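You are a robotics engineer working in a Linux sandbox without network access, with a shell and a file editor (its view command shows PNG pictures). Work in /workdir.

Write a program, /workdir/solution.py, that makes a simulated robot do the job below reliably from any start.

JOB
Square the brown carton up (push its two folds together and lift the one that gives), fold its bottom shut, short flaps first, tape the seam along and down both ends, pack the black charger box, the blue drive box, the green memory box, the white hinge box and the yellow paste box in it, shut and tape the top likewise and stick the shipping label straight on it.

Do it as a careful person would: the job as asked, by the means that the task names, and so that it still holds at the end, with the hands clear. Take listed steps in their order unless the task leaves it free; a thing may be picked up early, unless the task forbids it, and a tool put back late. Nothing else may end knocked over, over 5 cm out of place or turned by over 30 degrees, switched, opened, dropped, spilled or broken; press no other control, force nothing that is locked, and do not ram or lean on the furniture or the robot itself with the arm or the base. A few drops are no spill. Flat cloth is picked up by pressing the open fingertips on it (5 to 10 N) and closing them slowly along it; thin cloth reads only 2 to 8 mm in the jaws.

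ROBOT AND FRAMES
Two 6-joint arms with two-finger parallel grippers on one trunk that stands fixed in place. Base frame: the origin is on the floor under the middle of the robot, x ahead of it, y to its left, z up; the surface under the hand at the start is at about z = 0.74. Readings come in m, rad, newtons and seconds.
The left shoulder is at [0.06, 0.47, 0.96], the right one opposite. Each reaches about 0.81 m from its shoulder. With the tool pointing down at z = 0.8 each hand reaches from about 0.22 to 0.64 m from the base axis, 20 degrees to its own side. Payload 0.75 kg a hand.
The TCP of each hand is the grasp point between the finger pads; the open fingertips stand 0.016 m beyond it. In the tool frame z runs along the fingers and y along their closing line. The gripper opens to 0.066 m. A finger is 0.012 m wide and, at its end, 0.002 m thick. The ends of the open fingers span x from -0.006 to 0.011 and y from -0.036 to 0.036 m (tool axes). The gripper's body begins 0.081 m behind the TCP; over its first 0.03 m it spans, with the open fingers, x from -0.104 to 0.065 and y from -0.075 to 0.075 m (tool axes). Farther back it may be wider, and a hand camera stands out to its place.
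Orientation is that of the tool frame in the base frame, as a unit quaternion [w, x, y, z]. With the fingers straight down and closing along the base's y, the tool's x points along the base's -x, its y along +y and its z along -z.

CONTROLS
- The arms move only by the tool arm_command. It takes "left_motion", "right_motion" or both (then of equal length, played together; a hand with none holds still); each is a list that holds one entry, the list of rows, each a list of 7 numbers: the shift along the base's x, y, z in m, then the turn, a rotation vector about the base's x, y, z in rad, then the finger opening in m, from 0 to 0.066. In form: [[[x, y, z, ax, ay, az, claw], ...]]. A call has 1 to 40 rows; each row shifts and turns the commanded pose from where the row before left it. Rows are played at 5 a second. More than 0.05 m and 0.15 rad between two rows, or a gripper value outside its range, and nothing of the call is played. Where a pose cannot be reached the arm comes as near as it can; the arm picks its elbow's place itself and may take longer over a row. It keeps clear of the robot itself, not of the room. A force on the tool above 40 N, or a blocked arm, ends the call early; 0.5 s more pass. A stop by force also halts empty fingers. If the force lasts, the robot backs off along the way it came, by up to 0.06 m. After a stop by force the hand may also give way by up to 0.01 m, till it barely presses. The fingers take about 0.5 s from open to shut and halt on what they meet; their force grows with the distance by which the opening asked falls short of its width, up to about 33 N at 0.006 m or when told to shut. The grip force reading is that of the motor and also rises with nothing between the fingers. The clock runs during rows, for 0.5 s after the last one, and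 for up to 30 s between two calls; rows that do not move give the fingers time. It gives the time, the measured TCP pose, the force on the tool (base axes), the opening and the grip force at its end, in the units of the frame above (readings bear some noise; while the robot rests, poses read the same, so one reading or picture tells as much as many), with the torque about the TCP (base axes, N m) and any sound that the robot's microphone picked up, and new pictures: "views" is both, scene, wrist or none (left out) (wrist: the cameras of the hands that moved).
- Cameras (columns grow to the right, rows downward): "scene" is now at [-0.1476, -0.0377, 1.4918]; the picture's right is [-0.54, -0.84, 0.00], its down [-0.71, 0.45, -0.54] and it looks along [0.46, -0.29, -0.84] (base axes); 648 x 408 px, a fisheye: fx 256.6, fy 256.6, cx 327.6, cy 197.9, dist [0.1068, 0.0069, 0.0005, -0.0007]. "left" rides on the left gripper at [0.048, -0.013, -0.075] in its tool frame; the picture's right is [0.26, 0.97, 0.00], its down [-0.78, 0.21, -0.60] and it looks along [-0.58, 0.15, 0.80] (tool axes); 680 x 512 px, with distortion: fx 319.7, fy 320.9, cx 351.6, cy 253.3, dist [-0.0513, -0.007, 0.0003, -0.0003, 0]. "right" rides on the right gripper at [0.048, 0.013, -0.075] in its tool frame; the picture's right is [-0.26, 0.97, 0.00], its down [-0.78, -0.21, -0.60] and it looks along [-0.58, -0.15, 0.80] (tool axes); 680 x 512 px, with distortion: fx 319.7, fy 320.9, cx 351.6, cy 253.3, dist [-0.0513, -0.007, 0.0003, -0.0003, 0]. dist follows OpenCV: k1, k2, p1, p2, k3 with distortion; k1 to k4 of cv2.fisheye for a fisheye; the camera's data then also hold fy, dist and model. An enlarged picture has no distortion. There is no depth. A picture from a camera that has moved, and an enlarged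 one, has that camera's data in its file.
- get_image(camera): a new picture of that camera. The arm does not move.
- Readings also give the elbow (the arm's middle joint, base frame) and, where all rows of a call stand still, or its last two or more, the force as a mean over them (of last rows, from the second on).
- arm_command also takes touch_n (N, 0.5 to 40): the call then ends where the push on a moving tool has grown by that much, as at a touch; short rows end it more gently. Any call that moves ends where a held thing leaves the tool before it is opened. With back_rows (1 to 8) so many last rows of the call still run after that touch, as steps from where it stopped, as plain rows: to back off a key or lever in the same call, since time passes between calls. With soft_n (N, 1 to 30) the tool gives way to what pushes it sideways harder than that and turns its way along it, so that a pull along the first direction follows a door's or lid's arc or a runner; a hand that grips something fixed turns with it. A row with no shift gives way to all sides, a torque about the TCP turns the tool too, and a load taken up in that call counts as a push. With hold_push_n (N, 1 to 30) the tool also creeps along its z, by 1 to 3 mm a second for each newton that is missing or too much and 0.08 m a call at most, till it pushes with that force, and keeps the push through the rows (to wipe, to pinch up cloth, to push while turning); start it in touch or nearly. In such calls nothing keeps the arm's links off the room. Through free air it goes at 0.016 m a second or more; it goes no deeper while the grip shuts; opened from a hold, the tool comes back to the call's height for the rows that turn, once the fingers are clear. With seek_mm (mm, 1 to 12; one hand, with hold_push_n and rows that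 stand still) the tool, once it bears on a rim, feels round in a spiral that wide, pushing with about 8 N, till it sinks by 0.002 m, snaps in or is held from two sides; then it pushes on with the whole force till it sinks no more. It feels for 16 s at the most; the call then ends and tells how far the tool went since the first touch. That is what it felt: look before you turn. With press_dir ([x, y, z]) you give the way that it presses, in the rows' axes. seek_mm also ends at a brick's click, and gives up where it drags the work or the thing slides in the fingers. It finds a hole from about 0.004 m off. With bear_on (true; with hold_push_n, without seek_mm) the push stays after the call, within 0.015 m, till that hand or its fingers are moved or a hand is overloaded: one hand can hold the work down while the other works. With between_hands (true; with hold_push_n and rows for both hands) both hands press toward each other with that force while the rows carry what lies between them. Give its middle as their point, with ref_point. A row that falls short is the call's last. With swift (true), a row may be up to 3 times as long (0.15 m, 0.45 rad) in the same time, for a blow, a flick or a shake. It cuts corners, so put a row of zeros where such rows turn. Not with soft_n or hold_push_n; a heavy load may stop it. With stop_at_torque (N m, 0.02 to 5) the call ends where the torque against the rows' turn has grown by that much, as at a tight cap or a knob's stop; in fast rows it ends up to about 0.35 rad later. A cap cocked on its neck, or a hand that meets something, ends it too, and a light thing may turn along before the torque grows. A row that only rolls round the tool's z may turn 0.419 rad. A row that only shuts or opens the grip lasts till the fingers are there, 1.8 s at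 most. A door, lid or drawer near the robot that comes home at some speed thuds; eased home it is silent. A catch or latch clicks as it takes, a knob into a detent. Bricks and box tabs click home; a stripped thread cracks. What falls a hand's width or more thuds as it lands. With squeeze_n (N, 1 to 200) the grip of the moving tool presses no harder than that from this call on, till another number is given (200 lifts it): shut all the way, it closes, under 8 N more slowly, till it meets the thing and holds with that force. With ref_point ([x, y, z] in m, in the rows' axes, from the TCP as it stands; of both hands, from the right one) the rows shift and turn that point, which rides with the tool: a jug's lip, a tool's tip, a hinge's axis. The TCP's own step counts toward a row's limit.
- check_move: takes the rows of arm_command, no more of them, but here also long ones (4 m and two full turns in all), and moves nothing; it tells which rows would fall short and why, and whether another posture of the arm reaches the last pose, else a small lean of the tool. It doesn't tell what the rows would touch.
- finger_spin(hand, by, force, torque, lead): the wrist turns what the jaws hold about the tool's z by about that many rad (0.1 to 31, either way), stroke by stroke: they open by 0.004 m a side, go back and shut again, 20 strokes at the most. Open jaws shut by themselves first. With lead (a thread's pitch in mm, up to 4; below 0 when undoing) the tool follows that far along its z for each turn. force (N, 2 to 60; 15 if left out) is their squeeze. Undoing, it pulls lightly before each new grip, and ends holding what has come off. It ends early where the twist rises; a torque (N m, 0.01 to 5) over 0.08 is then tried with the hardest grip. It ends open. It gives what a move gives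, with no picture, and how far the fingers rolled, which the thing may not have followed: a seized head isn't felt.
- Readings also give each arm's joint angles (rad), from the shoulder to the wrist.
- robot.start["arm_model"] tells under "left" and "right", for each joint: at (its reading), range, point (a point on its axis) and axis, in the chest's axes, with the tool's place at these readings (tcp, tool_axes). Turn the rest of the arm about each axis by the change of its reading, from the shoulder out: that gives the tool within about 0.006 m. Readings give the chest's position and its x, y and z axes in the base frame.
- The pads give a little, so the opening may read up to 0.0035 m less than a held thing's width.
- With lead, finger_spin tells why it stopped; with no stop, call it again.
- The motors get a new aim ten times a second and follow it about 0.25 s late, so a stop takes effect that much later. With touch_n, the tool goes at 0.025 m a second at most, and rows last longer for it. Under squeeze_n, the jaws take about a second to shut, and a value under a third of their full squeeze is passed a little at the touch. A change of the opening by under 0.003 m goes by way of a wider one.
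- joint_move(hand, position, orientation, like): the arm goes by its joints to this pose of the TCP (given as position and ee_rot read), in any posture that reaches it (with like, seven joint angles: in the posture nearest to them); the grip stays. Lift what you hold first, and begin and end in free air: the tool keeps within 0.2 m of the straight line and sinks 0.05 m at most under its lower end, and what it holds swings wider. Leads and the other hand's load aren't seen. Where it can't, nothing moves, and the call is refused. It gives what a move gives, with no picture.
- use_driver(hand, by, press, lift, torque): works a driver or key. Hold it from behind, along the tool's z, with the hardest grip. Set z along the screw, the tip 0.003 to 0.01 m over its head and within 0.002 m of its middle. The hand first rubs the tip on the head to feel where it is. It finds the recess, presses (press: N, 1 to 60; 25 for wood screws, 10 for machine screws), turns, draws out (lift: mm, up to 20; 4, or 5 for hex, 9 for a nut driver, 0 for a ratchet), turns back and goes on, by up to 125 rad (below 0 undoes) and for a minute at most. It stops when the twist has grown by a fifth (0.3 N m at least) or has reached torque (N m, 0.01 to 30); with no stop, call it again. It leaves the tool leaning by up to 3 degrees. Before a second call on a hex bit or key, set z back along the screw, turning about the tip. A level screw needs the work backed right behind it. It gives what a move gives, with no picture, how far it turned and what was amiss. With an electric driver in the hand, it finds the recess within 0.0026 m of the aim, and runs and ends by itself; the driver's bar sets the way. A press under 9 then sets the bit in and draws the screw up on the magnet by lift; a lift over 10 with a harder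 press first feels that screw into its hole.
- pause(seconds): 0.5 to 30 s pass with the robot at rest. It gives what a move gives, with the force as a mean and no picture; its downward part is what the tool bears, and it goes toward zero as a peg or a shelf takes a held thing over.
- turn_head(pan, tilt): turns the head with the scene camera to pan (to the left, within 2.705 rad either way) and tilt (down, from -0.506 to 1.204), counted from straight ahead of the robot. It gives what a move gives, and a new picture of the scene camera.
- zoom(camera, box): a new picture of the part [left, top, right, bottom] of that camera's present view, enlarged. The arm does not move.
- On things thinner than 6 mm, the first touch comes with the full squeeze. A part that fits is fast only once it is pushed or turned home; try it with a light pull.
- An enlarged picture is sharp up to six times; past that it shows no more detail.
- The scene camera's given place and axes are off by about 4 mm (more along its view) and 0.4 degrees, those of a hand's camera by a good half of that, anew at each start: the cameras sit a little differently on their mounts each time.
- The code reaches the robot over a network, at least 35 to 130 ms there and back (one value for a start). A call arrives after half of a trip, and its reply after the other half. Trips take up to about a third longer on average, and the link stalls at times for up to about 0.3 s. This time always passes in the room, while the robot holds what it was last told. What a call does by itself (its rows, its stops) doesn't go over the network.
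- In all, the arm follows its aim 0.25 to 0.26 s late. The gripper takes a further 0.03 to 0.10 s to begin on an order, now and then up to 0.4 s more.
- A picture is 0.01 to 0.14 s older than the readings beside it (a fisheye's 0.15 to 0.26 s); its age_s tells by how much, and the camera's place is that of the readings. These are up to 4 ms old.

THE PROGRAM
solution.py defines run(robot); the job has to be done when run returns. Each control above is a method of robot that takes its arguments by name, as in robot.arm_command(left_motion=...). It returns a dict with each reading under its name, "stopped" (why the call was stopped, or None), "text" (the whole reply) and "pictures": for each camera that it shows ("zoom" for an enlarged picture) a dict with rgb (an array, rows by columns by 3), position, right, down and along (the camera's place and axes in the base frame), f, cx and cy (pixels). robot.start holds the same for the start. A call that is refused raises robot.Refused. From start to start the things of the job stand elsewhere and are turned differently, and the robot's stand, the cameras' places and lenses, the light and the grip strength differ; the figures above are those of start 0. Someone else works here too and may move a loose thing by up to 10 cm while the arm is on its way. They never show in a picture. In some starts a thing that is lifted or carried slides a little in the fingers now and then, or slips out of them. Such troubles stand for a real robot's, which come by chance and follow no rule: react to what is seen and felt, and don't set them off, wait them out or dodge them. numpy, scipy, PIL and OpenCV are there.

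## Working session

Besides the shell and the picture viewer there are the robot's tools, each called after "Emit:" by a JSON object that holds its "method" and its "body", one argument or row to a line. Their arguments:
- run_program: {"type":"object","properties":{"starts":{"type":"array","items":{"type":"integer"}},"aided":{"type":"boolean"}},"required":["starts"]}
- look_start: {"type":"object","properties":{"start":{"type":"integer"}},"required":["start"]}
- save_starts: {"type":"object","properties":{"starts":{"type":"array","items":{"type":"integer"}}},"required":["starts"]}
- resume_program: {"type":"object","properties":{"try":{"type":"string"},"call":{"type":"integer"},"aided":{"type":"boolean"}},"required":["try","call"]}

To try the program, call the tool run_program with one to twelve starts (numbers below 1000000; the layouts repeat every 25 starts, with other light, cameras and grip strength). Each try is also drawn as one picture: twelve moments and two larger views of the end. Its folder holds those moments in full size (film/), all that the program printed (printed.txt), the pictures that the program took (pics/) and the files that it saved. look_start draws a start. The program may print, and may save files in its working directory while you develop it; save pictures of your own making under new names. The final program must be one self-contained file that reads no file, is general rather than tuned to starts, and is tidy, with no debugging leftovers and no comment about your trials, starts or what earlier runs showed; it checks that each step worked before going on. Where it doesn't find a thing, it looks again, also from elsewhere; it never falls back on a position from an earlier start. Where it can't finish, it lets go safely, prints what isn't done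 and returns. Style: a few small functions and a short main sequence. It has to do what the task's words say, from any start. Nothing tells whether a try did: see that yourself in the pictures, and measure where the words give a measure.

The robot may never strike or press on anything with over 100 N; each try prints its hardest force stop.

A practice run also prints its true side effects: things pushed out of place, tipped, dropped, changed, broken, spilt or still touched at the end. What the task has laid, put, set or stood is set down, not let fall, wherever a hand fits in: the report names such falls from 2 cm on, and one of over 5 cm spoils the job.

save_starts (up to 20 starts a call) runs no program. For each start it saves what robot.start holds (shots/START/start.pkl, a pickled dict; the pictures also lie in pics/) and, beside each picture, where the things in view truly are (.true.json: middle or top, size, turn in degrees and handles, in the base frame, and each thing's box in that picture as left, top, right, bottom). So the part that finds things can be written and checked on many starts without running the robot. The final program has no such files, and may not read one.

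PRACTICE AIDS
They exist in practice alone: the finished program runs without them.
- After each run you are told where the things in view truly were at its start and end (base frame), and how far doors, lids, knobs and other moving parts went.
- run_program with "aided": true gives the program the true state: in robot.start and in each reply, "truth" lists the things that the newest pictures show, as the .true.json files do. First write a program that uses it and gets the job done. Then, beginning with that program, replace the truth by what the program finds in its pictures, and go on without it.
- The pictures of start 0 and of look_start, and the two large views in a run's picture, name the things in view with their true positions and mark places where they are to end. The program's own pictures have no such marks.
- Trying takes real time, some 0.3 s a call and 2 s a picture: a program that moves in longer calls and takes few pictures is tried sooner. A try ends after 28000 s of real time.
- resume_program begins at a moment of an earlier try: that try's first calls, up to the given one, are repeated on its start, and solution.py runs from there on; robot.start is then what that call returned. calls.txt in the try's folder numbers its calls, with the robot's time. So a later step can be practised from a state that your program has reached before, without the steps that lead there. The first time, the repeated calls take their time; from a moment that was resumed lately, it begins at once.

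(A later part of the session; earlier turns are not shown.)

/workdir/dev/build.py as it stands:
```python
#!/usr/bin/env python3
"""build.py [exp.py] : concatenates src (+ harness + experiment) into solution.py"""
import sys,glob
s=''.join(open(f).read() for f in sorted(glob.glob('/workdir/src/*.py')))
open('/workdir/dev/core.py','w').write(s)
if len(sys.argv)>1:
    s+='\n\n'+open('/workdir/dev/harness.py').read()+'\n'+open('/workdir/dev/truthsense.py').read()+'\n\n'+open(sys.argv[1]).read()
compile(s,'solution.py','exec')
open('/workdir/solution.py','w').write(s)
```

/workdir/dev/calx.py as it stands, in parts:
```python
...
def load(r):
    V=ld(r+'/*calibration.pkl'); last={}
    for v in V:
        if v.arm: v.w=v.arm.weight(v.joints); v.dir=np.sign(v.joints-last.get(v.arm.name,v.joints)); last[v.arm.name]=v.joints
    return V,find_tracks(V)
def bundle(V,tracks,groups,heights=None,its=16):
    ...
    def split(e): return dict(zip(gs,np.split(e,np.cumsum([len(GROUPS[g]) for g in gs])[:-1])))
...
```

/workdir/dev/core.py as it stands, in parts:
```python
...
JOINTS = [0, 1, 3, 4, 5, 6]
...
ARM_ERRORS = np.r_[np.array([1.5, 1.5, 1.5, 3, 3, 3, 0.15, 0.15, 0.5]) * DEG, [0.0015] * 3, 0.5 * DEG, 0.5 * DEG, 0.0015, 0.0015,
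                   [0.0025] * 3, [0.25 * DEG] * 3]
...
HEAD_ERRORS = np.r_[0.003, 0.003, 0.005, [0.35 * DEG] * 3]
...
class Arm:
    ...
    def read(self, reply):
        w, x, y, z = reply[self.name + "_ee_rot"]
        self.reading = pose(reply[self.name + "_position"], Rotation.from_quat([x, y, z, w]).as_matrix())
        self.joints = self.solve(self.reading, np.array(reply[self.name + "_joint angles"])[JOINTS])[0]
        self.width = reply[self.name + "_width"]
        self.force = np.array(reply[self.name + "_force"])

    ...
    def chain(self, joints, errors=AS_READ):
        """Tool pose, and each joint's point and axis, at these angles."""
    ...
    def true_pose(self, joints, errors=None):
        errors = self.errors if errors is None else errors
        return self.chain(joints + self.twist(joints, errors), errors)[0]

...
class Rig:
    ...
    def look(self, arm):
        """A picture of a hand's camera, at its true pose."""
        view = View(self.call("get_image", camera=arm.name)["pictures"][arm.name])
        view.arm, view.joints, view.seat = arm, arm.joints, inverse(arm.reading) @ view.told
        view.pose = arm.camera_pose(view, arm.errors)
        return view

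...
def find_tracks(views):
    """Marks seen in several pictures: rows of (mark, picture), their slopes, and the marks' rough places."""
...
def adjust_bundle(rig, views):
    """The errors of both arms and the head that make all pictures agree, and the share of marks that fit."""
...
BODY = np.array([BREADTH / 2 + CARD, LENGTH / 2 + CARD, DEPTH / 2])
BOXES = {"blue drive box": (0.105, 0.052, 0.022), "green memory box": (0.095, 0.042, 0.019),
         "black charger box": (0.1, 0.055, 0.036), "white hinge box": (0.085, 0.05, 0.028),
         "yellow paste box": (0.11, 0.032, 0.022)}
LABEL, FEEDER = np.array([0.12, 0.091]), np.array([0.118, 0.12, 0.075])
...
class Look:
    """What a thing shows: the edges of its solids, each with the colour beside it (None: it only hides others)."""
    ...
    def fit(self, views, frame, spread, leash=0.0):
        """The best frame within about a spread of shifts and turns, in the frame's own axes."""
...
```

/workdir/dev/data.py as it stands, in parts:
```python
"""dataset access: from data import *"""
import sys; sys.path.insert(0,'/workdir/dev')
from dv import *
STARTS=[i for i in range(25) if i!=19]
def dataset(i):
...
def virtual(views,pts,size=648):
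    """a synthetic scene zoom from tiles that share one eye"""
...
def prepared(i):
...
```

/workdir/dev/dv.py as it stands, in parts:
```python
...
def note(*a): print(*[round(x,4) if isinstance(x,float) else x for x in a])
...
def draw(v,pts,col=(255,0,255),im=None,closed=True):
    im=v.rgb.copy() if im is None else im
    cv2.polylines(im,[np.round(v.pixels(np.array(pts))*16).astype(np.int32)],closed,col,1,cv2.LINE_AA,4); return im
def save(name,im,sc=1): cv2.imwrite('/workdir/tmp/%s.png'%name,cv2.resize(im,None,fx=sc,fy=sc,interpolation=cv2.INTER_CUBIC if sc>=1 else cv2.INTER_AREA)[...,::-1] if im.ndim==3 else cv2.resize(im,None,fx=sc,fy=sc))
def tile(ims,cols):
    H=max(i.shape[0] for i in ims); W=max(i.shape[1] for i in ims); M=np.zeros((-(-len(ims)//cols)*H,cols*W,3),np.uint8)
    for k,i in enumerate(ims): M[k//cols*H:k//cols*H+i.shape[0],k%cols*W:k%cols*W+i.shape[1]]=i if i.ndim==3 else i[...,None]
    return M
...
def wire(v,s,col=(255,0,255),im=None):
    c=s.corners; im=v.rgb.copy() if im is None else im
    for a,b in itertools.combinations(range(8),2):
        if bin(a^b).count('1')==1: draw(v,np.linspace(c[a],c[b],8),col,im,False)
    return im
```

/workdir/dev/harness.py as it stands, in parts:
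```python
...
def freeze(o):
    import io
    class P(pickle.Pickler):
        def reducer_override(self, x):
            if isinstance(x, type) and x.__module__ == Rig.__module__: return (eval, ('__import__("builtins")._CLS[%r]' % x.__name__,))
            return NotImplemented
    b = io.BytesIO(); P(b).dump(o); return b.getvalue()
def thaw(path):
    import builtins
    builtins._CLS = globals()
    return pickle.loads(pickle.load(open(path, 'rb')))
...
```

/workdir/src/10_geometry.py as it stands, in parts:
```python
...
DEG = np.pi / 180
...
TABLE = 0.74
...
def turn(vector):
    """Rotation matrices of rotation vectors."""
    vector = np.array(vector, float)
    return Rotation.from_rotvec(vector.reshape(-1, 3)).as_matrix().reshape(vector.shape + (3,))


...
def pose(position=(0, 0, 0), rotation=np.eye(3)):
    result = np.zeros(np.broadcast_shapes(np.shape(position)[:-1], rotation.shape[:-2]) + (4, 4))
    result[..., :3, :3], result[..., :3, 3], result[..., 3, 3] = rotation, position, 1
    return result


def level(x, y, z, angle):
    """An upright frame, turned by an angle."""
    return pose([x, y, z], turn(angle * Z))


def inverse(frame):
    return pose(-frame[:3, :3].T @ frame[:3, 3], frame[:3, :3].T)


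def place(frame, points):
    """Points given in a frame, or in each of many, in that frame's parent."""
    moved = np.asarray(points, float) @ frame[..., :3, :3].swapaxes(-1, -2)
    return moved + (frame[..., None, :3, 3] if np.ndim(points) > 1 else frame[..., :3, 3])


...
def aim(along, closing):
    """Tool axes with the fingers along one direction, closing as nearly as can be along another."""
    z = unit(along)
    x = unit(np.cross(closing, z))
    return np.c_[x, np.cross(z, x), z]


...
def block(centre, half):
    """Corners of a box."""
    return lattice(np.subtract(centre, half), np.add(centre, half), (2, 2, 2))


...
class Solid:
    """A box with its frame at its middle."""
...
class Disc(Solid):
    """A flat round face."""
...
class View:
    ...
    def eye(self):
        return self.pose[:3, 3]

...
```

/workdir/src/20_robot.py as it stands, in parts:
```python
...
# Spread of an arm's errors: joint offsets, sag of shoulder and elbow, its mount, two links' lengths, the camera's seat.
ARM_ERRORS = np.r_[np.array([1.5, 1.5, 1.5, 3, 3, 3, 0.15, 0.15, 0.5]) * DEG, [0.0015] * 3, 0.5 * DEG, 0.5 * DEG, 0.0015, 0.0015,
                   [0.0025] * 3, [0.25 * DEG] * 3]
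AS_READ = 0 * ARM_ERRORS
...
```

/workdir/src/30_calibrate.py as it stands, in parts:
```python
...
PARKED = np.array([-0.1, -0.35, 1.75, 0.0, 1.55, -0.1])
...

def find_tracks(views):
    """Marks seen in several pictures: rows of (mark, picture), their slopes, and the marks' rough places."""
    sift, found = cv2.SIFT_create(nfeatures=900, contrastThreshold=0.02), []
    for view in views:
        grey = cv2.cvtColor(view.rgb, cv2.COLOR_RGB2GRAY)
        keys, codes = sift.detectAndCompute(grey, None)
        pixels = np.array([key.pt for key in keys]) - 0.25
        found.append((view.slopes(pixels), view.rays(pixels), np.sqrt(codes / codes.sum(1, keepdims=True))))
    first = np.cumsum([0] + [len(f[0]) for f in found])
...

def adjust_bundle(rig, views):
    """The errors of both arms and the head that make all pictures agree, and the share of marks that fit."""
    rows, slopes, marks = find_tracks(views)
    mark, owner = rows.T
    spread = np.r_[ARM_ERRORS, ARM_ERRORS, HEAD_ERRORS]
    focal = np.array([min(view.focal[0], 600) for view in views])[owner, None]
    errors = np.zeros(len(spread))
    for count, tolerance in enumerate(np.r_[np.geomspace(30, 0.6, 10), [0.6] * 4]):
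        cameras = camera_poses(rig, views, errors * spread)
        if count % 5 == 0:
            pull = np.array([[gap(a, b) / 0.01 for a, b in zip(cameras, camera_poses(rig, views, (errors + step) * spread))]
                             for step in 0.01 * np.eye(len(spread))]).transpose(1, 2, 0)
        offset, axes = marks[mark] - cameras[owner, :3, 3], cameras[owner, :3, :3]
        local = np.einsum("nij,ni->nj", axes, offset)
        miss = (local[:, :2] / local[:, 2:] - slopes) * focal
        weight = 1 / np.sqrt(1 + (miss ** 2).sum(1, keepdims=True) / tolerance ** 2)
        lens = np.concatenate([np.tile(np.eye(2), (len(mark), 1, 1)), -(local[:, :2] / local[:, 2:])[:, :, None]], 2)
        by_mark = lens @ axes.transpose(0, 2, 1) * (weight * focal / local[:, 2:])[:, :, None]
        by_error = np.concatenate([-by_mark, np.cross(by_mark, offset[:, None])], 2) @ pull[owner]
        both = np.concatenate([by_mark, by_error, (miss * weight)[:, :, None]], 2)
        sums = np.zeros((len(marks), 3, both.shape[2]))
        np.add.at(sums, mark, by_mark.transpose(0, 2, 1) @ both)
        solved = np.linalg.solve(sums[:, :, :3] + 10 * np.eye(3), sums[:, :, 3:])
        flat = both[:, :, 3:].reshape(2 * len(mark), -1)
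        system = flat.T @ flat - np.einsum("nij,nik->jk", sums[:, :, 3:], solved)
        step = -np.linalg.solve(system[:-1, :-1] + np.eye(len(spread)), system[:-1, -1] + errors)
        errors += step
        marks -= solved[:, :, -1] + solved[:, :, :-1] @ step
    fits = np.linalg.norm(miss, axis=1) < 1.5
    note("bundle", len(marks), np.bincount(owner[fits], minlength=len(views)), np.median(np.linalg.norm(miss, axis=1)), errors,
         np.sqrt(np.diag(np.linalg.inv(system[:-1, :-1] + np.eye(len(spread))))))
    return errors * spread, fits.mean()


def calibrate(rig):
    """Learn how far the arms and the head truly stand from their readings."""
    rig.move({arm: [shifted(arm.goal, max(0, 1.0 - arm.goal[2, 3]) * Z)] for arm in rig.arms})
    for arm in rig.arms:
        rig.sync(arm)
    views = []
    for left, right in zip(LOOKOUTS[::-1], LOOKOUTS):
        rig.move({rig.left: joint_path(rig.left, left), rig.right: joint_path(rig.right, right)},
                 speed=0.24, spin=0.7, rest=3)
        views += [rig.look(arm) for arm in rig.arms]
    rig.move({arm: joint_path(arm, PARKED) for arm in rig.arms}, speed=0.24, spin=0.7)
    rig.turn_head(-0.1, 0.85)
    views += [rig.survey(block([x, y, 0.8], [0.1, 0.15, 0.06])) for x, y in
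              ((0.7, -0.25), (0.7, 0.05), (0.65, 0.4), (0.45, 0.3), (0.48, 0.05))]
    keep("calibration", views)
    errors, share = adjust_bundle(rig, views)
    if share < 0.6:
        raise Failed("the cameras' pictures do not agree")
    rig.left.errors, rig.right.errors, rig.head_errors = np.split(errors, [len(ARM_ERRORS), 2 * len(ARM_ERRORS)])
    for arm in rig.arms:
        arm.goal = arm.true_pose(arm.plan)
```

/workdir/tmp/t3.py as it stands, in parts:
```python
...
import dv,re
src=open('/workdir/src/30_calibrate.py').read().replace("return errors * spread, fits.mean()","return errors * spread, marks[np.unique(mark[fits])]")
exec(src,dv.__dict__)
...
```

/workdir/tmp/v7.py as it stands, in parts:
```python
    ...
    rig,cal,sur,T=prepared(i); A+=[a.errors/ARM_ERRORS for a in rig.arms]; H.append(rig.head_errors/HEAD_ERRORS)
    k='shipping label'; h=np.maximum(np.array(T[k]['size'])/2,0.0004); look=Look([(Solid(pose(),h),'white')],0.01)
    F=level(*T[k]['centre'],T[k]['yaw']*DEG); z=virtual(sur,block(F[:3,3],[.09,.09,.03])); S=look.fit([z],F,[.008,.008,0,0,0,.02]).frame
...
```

```bash
cd /workdir && cat > tmp/c1.py <<'E'
import sys; sys.path.insert(0,'/workdir/dev')
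from data import *
import dv
part=int(sys.argv[1])
for i in STARTS[part::2]:
    rig,cal,sur,T=prepared(i)
    # true-position marks seen by the head
    obs=[]
    for k in ('shipping label','blue drive box','yellow paste box','white hinge box'):
        h=np.maximum(np.array(T[k]['size'])/2,0.0004); look=Look([(Solid(pose(),h),k.split()[0].replace('shipping','white'))],0.01)
        F=level(*T[k]['centre'],T[k]['yaw']*DEG); z=virtual(sur,block(F[:3,3],[.09,.09,.03])); S=look.fit([z],F,[.008,.008,0,0,0,.02]).frame
        v=cal[16]; obs.append((F[:3,3],place(inverse(v.pose),S[:3,3])))
    for v in cal: v.pose=v.told
    tr=find_tracks(cal)
    for v in cal: v.rgb=None; v.__dict__.pop('tones',None)
    pickle.dump(freeze((rig.left,rig.right,cal,tr,obs)),open(f'/workdir/tmp/cal_{i}.pkl','wb'))
E
(python3 tmp/c1.py 0 & python3 tmp/c1.py 1; wait); cat > tmp/c2.py <<'E'
import sys; sys.path.insert(0,'/workdir/dev')
from data import *
import dv
LAST=[]
dv.note=lambda *a:LAST.append(a)
def solve(i,spread):
    L,R,cal,tr,obs=thaw(f'/workdir/tmp/cal_{i}.pkl'); dv.ARM_ERRORS=spread
    dv.find_tracks=lambda v:(tr[0],tr[1],tr[2].copy())
    e,share=dv.adjust_bundle(None,cal); n=len(spread); l,r,h=np.split(e,[n,2*n])
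    P=cal[16].told@pose(h[:3],turn(h[3:])); off=[]
    for F,loc in obs:
        d=P[:3,:3]@loc; off.append((P[:3,3]+d*(F[2]-P[2,3])/d[2]-F)[:2])
    return l,r,h,np.median(off,0),LAST[-1][3],share
if __name__=='__main__':
    base=ARM_ERRORS.copy(); loose=base.copy(); loose[9:12]=0.01
    for i in (10,11,15,3,9,22,0,18,4,1):
        for sp in (base,loose):
            l,r,h,off,med,share=solve(i,sp); print(i,'%.3f %.2f'%(med,share),np.round(off*1000).astype(int),np.round(l[:6]/DEG,1),np.round(r[:6]/DEG,1),np.round(l[9:12]*1000).astype(int),np.round(r[9:12]*1000).astype(int),np.round(l[16:19]*1000,1),np.round(r[16:19]*1000,1))
E
python3 tmp/c2.py
```

```text
10 0.266 0.93 [12  0] [-1.1  0.  -0.5  2.9 -1.7  0.1] [ 0.4  0.6  0.  -0.9 -3.6  2.6] [ 0  1 -1] [-1 -1  0] [ 0.8  0.4 -1.9] [-0.2 -2.2 -0.4]
10 0.265 0.93 [ 6 -1] [-0.9  0.1 -0.5  2.9 -1.7  0.1] [ 0.3  0.6 -0.  -0.9 -3.6  2.6] [-1  3 -4] [-4 -1 -3] [ 0.7  0.1 -1.8] [-0.2 -2.5 -0.2]
11 0.252 0.94 [-11   0] [ 0.5 -0.1 -0.5 -1.4  3.2  2.3] [ 0.1 -0.2  0.3 -1.1  1.8 -0.4] [ 1 -1 -1] [0 1 1] [-1.   1.1 -2.3] [ 2.8 -0.3  2.3]
11 0.252 0.94 [-3 -4] [ 0.7 -0.2 -0.4 -1.4  3.2  2.3] [-0.  -0.3  0.4 -1.1  1.8 -0.4] [ 9 -3 -2] [5 0 3] [-1.   1.2 -2.5] [ 2.8 -0.1  2.2]
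15 0.268 0.93 [-11  -3] [-0.5  0.3  0.1  2.4  1.5  3.7] [ 0.2 -0.1 -0.8 -0.6  3.5  1.4] [0 1 0] [ 1 -1  0] [-0.5 -0.5  1.5] [-2.2  1.5 -0.9]
15 0.264 0.93 [2 2] [-0.8  0.3  0.   2.4  1.5  3.7] [ 0.6 -0.  -0.8 -0.6  3.5  1.4] [5 4 3] [12 -1  4] [-0.6 -0.8  1.6] [-2.2  1.3 -1. ]
3 0.241 0.93 [-9 -4] [0.2 0.4 0.1 0.9 0.4 0.4] [ 0.4 -0.3 -0.2 -2.   3.4 -1.3] [0 0 0] [1 0 0] [-1.4 -1.9  1.7] [-0.   0.7  0.2]
3 0.241 0.93 [-4  2] [-0.2  0.4  0.1  0.9  0.4  0.4] [ 0.8 -0.3 -0.2 -2.   3.4 -1.3] [-1  4  2] [7 4 2] [-1.3 -2.   1.8] [-0.   0.8  0.2]
9 0.245 0.93 [-9  3] [-0.   0.3  0.1 -0.8  1.8  3.5] [-0.2 -0.2  0.1  1.2  1.2  1. ] [1 0 0] [0 0 0] [ 2.2  1.3 -1.4] [ 2.  -0.2 -0.8]
9 0.246 0.93 [-1 -1] [ 0.2  0.3  0.1 -0.8  1.8  3.5] [-0.4 -0.2  0.2  1.2  1.2  1. ] [ 7 -2  3] [ 3 -2  2] [ 2.2  1.3 -1.4] [ 2.  -0.2 -0.8]
22 0.257 0.95 [6 2] [ 0.8 -0.1 -0.2 -2.2 -1.2  5.6] [-1.1  0.1  0.7  2.4 -0.4  1.4] [-2 -1 -1] [0 0 0] [2.  0.9 2.8] [ 4.1  1.9 -0.3]
22 0.256 0.95 [-9  4] [ 0.2 -0.1 -0.2 -2.2 -1.2  5.6] [-0.6  0.1  0.8  2.4 -0.4  1.4] [-15  -3  -3] [-4  0  2] [2.  1.1 2.8] [ 4.   2.  -0.3]
0 0.245 0.92 [-1 -4] [ 0.2  0.1  0.1  1.  -0.9 -0.8] [-0.5 -0.3 -0.1  0.6  1.9  3. ] [-1  1  0] [ 0 -1  1] [ 0.4 -0.   1.2] [ 1.8  2.5 -0.6]
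0 0.245 0.92 [ 1 -4] [-0.1  0.1  0.1  1.  -0.9 -0.8] [-0.3 -0.3 -0.1  0.6  1.9  3. ] [-8  0  4] [-3 -3  9] [ 0.3 -0.1  1.3] [ 1.8  2.4 -0.5]
18 0.241 0.94 [-2  7] [ 0.   0.4 -0.3 -2.1  1.8 -0.6] [-0.5 -0.4  0.   3.4 -0.5  1.7] [1 0 0] [0 0 0] [-1.2  0.2 -2.8] [1.9 1.4 3.3]
18 0.239 0.94 [2 3] [ 0.5  0.4 -0.3 -2.1  1.8 -0.6] [-1.  -0.4  0.   3.4 -0.5  1.7] [ 8  1 -1] [-1  0 -1] [-1.2  0.2 -2.8] [1.9 1.3 3.4]
4 0.230 0.91 [1 5] [-0.6 -0.3  0.3  0.8  0.5 -2.7] [-0.6  0.1  0.4  3.3 -1.5  0.3] [1 1 0] [-1  0  0] [3.3 1.2 0.3] [0.4 0.2 4.4]
4 0.230 0.91 [3 2] [-0.1 -0.2  0.3  0.8  0.5 -2.7] [-1.1  0.1  0.4  3.3 -1.5  0.3] [ 9  4 -1] [-2  1 -1] [3.3 0.9 0.3] [ 0.4 -0.1  4.6]
1 0.231 0.92 [5 2] [-1.3  0.   0.7  2.6 -1.3  2. ] [ 0.9  0.5 -0.5 -1.3 -2.1 -0.7] [0 1 0] [-1 -1  1] [-0.6  0.2  1.5] [-2.3  1.7  1.2]
1 0.230 0.92 [ 3 -3] [-0.9  0.   0.6  2.6 -1.3  2. ] [ 0.6  0.5 -0.5 -1.3 -2.1 -0.7] [-1  1  2] [-8 -2  5] [-0.6  0.   1.5] [-2.3  1.5  1.4]
```

```bash
cd /workdir && cat > tmp/c3.py <<'E'
import sys; sys.path.insert(0,'/workdir/dev')
from data import *
import dv,inspect
from scipy.linalg import block_diag
LAST=[]
src=open('/workdir/src/30_calibrate.py').read(); a=src.index('def adjust_bundle'); b=src.index('def calibrate(')
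exec(src[a:b].replace('def adjust_bundle(rig, views)','def bundle(rig,views,spread,tr)').replace('find_tracks(views)','tr[0],tr[1],tr[2].copy()').replace('    spread = np.r_[ARM_ERRORS, ARM_ERRORS, HEAD_ERRORS]\n','').replace('errors * spread','spread @ errors').replace('(errors + step) * spread','spread @ (errors + step)').replace('note(','LAST.append((').replace('np.eye(len(spread))))))','np.eye(len(spread)))))))'))
def pinned(i):
    L,R,cal,tr,obs=thaw(f'/workdir/tmp/cal_{i}.pkl'); v=cal[16]
    def res(z):
        h=z*HEAD_ERRORS; P=v.told@pose(h[:3],turn(h[3:])); out=[]
        for F,loc in obs:
            d=P[:3,:3]@loc; out+=list((P[:3,3]+d*(F[2]-P[2,3])/d[2]-F)[:2]/0.0008)
        return np.r_[out,z]
    s=optimize.least_squares(res,np.zeros(6),loss='linear'); C=np.linalg.inv(s.jac.T@s.jac); h=s.x*HEAD_ERRORS
    for v in cal[16:]: v.told=v.told@pose(h[:3],turn(h[3:]))
    loose=ARM_ERRORS.copy(); loose[9:12]=0.012
    e,_=bundle(None,cal,block_diag(np.diag(loose),np.diag(loose),np.diag(HEAD_ERRORS)@np.linalg.cholesky(C)),tr)
    return e[:22],e[22:44],L,R
if __name__=='__main__':
    p=int(sys.argv[1]); out={}
    for i in STARTS[p::2]: out[i]=pinned(i)[:2]
    pickle.dump(out,open(f'/workdir/tmp/pin{p}.pkl','wb'))
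E
(python3 tmp/c3.py 0 & python3 tmp/c3.py 1; wait); cat > tmp/c4.py <<'E'
import sys; sys.path.insert(0,'/workdir/dev')
from data import *
D={**pickle.load(open('tmp/pin0.pkl','rb')),**pickle.load(open('tmp/pin1.pkl','rb'))}
rig=dataset(0)[0]
for k,arm in enumerate(rig.arms):
    E=np.array([D[i][k] for i in STARTS]); A=np.c_[E[:,:5]/DEG,np.ones(len(E))]; B=E[:,9:12]*1000
    w=np.linalg.lstsq(A,B,rcond=None)[0]; print(arm.name,'mm per deg\n',np.round(w.T,1),'resid',np.round((B-A@w).std(0),1),'raw',np.round(B.std(0),1)); print('offs sd',np.round(E[:,:6].std(0)/DEG,2),'corr q1,q4',np.corrcoef(E[:,0],E[:,3])[0,1])
    print('mean',np.round(E.mean(0)/ARM_ERRORS,2)); print('sd',np.round(E.std(0)/ARM_ERRORS,2))
    # where is the position error least?
    best=[]
    for x in np.arange(.25,.65,.05):
      for y in np.arange(-.5,.51,.1):
        for z in (.8,.9,1.0):
            q,sp=arm.solve(pose([x,y,z],aim(-Z,Y)),PARKED)
            if sp>0: best.append((np.sqrt(np.mean([(arm.true_pose(q,e)[:3,3]-[x,y,z])**2 for e in E],0).sum())*1000,x,y,z))
    print(np.round(sorted(best)[:4],2))
    st=[]
    for i,e in zip(STARTS,E):
        s=pickle.load(open(f'shots/{i}/start.pkl','rb')); q=np.array(s[arm.name+'_joint angles'])[JOINTS]; st.append(arm.true_pose(q,e)[:3,3]-arm.chain(q)[0][:3,3])
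    print('at start pose',np.round(np.std(st,0)*1000,1))
E
python3 tmp/c4.py
```

```text
left mm per deg
 [[ 2.   2.   3.9  0.7  3.6  0.3]
 [ 5.8  0.5  0.2  2.9  0.3  0.1]
 [-5.1  0.4  3.6 -1.8  0.2 -0.4]] resid [1.  0.7 1.4] raw [5.  2.4 1.8]
offs sd [0.51 0.2  0.26 1.72 1.33 2.31] corr q1,q4 -0.9761700512670596
mean [-0.02  0.01  0.    0.04  0.01  0.13  0.1  -0.19 -0.18  0.29  0.17 -0.27 -0.08  0.13 -0.06 -0.1   0.23  0.11 -0.15 -0.37  0.25  0.16]
sd [0.34 0.14 0.18 0.57 0.44 0.77 0.19 0.22 0.3  3.34 1.58 1.2  0.32 0.46 0.19 0.28 0.56 0.46 1.16 0.53 0.44 0.34]
[[2.13 0.45 0.5  0.9 ]
 [2.14 0.5  0.5  0.9 ]
 [2.14 0.5  0.5  1.  ]
 [2.15 0.4  0.5  0.9 ]]
at start pose [3.  3.9 1.5]
right mm per deg
 [[10.2 -1.2  3.7  3.   3.1 -0.3]
 [-5.3 -1.   0.3 -2.3  0.  -0.3]
 [ 0.2  1.9  1.9 -0.1  0.5  1.2]] resid [1.5 0.7 1.1] raw [5.3 1.6 1.4]
offs sd [0.62 0.31 0.31 1.89 1.56 1.81] corr q1,q4 -0.9710627121855094
mean [-0.1   0.04  0.03  0.13  0.06  0.29  0.13  0.05 -0.13 -0.03 -0.3   0.92  0.07 -0.08 -0.1   0.27  0.32  0.22  0.61 -0.01  0.04  0.03]
sd [0.41 0.2  0.21 0.63 0.52 0.6  0.23 0.29 0.34 3.55 1.04 0.91 0.41 0.67 0.24 0.31 0.6  0.56 0.86 0.64 0.4  0.31]
[[ 2.7   0.6  -0.4   0.9 ]
 [ 2.71  0.55 -0.4   0.8 ]
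 [ 2.71  0.55 -0.4   0.9 ]
 [ 2.71  0.5  -0.4   0.8 ]]
at start pose [2.9 2.7 1.2]
```

```bash
cd /workdir && python3 - <<'E'
p='src/20_robot.py'; s=open(p).read()
s=s.replace('''ARM_ERRORS = np.r_[np.array([1.5, 1.5, 1.5, 3, 3, 3, 0.15, 0.15, 0.5]) * DEG, [0.0015] * 3, 0.5 * DEG, 0.5 * DEG, 0.0015, 0.0015,
                   [0.0025] * 3, [0.25 * DEG] * 3]''','''ARM_ERRORS = np.r_[np.array([1, 0.5, 0.5, 3, 3, 3, 0.08, 0.08, 0.25]) * DEG, 0.01, 0.003, 0.003, 0.25 * DEG, 0.25 * DEG,
                   0.0007, 0.0007, [0.0025] * 3, [0.25 * DEG] * 3]''')
open(p,'w').write(s)
p='src/30_calibrate.py'; s=open(p).read()
s=s.replace('''def adjust_bundle(rig, views):''','''def error_prior(rig, spread):
    """The weights of the errors: whatever its joints' offsets, a hand that points down before its shoulder is read nearly right."""
    pulls = []
    for arm in rig.arms:
        joints, _ = arm.solve(pose([0.5, arm.shoulder[1], 0.9], aim(-Z, Y)), PARKED)
        pulls.append(np.transpose([(arm.true_pose(joints, step) - arm.chain(joints)[0])[:3, 3] for step in np.diag(ARM_ERRORS)]))
    pull = sparse.block_diag(pulls + [np.zeros((1, 6))]).toarray() / 0.0015
    return np.eye(len(spread)) + pull.T @ pull


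def adjust_bundle(rig, views):''')
s=s.replace("    errors = np.zeros(len(spread))\n","    errors, prior = np.zeros(len(spread)), error_prior(rig, spread)\n")
s=s.replace("step = -np.linalg.solve(system[:-1, :-1] + np.eye(len(spread)), system[:-1, -1] + errors)","step = -np.linalg.solve(system[:-1, :-1] + prior, system[:-1, -1] + prior @ errors)")
s=s.replace('''np.median(np.linalg.norm(miss, axis=1)), errors,
         np.sqrt(np.diag(np.linalg.inv(system[:-1, :-1] + np.eye(len(spread))))))''','''np.median(np.linalg.norm(miss, axis=1)), errors)''')
open(p,'w').write(s)
E
python3 dev/build.py; cat > tmp/c5.py <<'E'
import sys; sys.path.insert(0,'/workdir/dev')
from data import *
import dv
LAST=[]; dv.note=lambda *a:LAST.append(a); out={}
for i in STARTS[int(sys.argv[1])::2]:
    L,R,cal,tr,obs=thaw(f'/workdir/tmp/cal_{i}.pkl'); dv.find_tracks=lambda v:(tr[0],tr[1],tr[2].copy())
    e,share=dv.adjust_bundle(types.SimpleNamespace(arms=(L,R)),cal); h=e[-6:]; out[i]=e
    P=cal[16].told@pose(h[:3],turn(h[3:])); off=[]
    for F,loc in obs:
        d=P[:3,:3]@loc; off.append((P[:3,3]+d*(F[2]-P[2,3])/d[2]-F)[:2])
    print(i,'%.3f %.2f'%(LAST[-1][3],share),*np.round(np.array(off)*1000).astype(int))
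pickle.dump(out,open(f'/workdir/tmp/newerr{sys.argv[1]}.pkl','wb'))
E
(python3 tmp/c5.py 0 > tmp/o0 & python3 tmp/c5.py 1 > tmp/o1; wait); sort -n tmp/o0 tmp/o1
```

```text
0 0.247 0.92 [1 1] [0 1] [0 0] [1 0]
1 0.232 0.92 [-1  0] [-1 -1] [-1 -1] [-1  0]
2 0.262 0.93 [0 2] [0 1] [-1  1] [0 2]
3 0.241 0.93 [-1  0] [0 0] [-1  0] [-1  0]
4 0.236 0.91 [0 0] [1 0] [-1  0] [0 0]
5 0.245 0.93 [-1  1] [-1  1] [0 2] [0 2]
6 0.270 0.94 [1 0] [1 0] [ 1 -1] [1 0]
7 0.253 0.95 [1 1] [1 1] [-1  1] [1 0]
8 0.233 0.92 [2 0] [2 1] [4 0] [3 1]
9 0.245 0.93 [-1  0] [-1  0] [-1  0] [-1  0]
10 0.268 0.93 [1 0] [1 0] [-1 -1] [ 0 -2]
11 0.255 0.94 [0 1] [0 0] [0 0] [0 0]
12 0.275 0.94 [0 1] [0 1] [0 0] [0 1]
13 0.284 0.94 [1 1] [0 1] [0 0] [1 1]
14 0.246 0.93 [1 1] [2 0] [0 1] [1 0]
15 0.268 0.93 [-2  0] [-2  0] [-3  0] [-2  0]
16 0.248 0.94 [ 0 -1] [-1 -1] [-1 -1] [ 0 -1]
17 0.260 0.92 [1 1] [1 1] [2 1] [2 1]
18 0.245 0.93 [0 0] [1 0] [ 1 -1] [1 0]
20 0.247 0.94 [0 0] [0 0] [-1  1] [0 1]
21 0.258 0.94 [1 0] [ 1 -1] [ 3 -1] [ 2 -1]
22 0.258 0.95 [-1  1] [0 1] [-1  2] [1 2]
23 0.242 0.93 [-2  0] [-2  0] [-2 -1] [-2  0]
24 0.273 0.92 [1 2] [0 2] [-1  2] [0 2]
```

```bash
cd /workdir && python3 - <<'E'
import pickle
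d={**pickle.load(open('tmp/newerr0.pkl','rb')),**pickle.load(open('tmp/newerr1.pkl','rb'))}; pickle.dump(d,open('dev/newerr.pkl','wb'))
p='dev/data.py'; s=open(p).read()
s=s.replace("    for v in cal:\n        if v.arm:\n","    rig.left.errors,rig.right.errors,rig.head_errors=np.split(pickle.load(open('/workdir/dev/newerr.pkl','rb'))[i],[22,44])\n    for v in cal+sur:\n        if v.arm:\n",1)
open(p,'w').write(s)
E
cat > tmp/v8.py <<'E'
import sys; sys.path.insert(0,'/workdir/dev')
from data import *
R=collections.defaultdict(list)
for i in (0,2,5,7,12,18,22,24):
    rig,cal,sur,T=prepared(i); g=T['red tape gun']; F=level(*g['centre'][:2],TABLE,g['yaw']*DEG); z=virtual(sur,block(place(F,[0,-.01,.03]),[.16,.08,.03]))
    for name,mk,tint,mid,rs in (('hub',lambda r:Disc(0*Z,r),'red',[.039,.009,.054],(.035,.036,.037,.038)),('roll',lambda r:Disc(0*Z,r),'orange',[.039,.009,.054],(.052,.053,.054,.055)),('roller',lambda r:Disc(0*Z,r),'black',[.141,-.05,.058],(.011,.012,.013)),
        ('handle',lambda r:Solid(pose(),[.065,r,.016]),'red',[-.088,-.017,.029],(.009,.011,.013,.015))):
        S=[Look([(mk(r),tint)],.008).fit([z],F@pose(mid),[.004,.004,0,0,0,0]) for r in rs]; k=np.argmax([s.score for s in S])
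        R[name].append(np.r_[(inverse(F)@S[k].frame)[:3,3]*1000,rs[k]*1000,S[k].share])
for k,v in R.items(): print(k,np.round(np.median(v,0),2),np.round(np.std(v,0),1))
rig,cal,sur,T=prepared(22); ims=[]
for k,ext in (('label feeder',[.1,.1,.05]),('brown carton',[.17,.17,.01])):
    t=T[k]; F=level(*t['centre'][:2],TABLE,(t['yaw']+90)*DEG); z=virtual(sur,block(place(F,[0,-.09*(k[0]=='b'),.03]),np.array(ext)*[1,1.4 if k[0]=='b' else 1,1]),800)
    if k[0]=='l': im=wire(z,Solid(F@pose([0,0,.0375]),[.059,.06,.0375]))
    else: im=draw(z,place(F,[[-.1415,.12,.007],[.1415,.12,.007],[.1415,-.3,.013],[-.1415,-.3,.013]]))
    ims.append(im)
save('a',tile(ims,2))
E
python3 tmp/v8.py
```

```text
hub [36.35 11.16 54.   35.    0.64] [0.6 1.4 0.  0.  0. ]
roll [36.22 11.16 54.   54.    0.56] [0.7 1.4 0.  0.  0. ]
roller [138.31 -46.81  58.    12.     0.63] [1.1 1.7 0.  0.3 0. ]
handle [-89.35 -14.8   29.     9.     0.51] [0.4 1.4 0.  0.  0. ]
```

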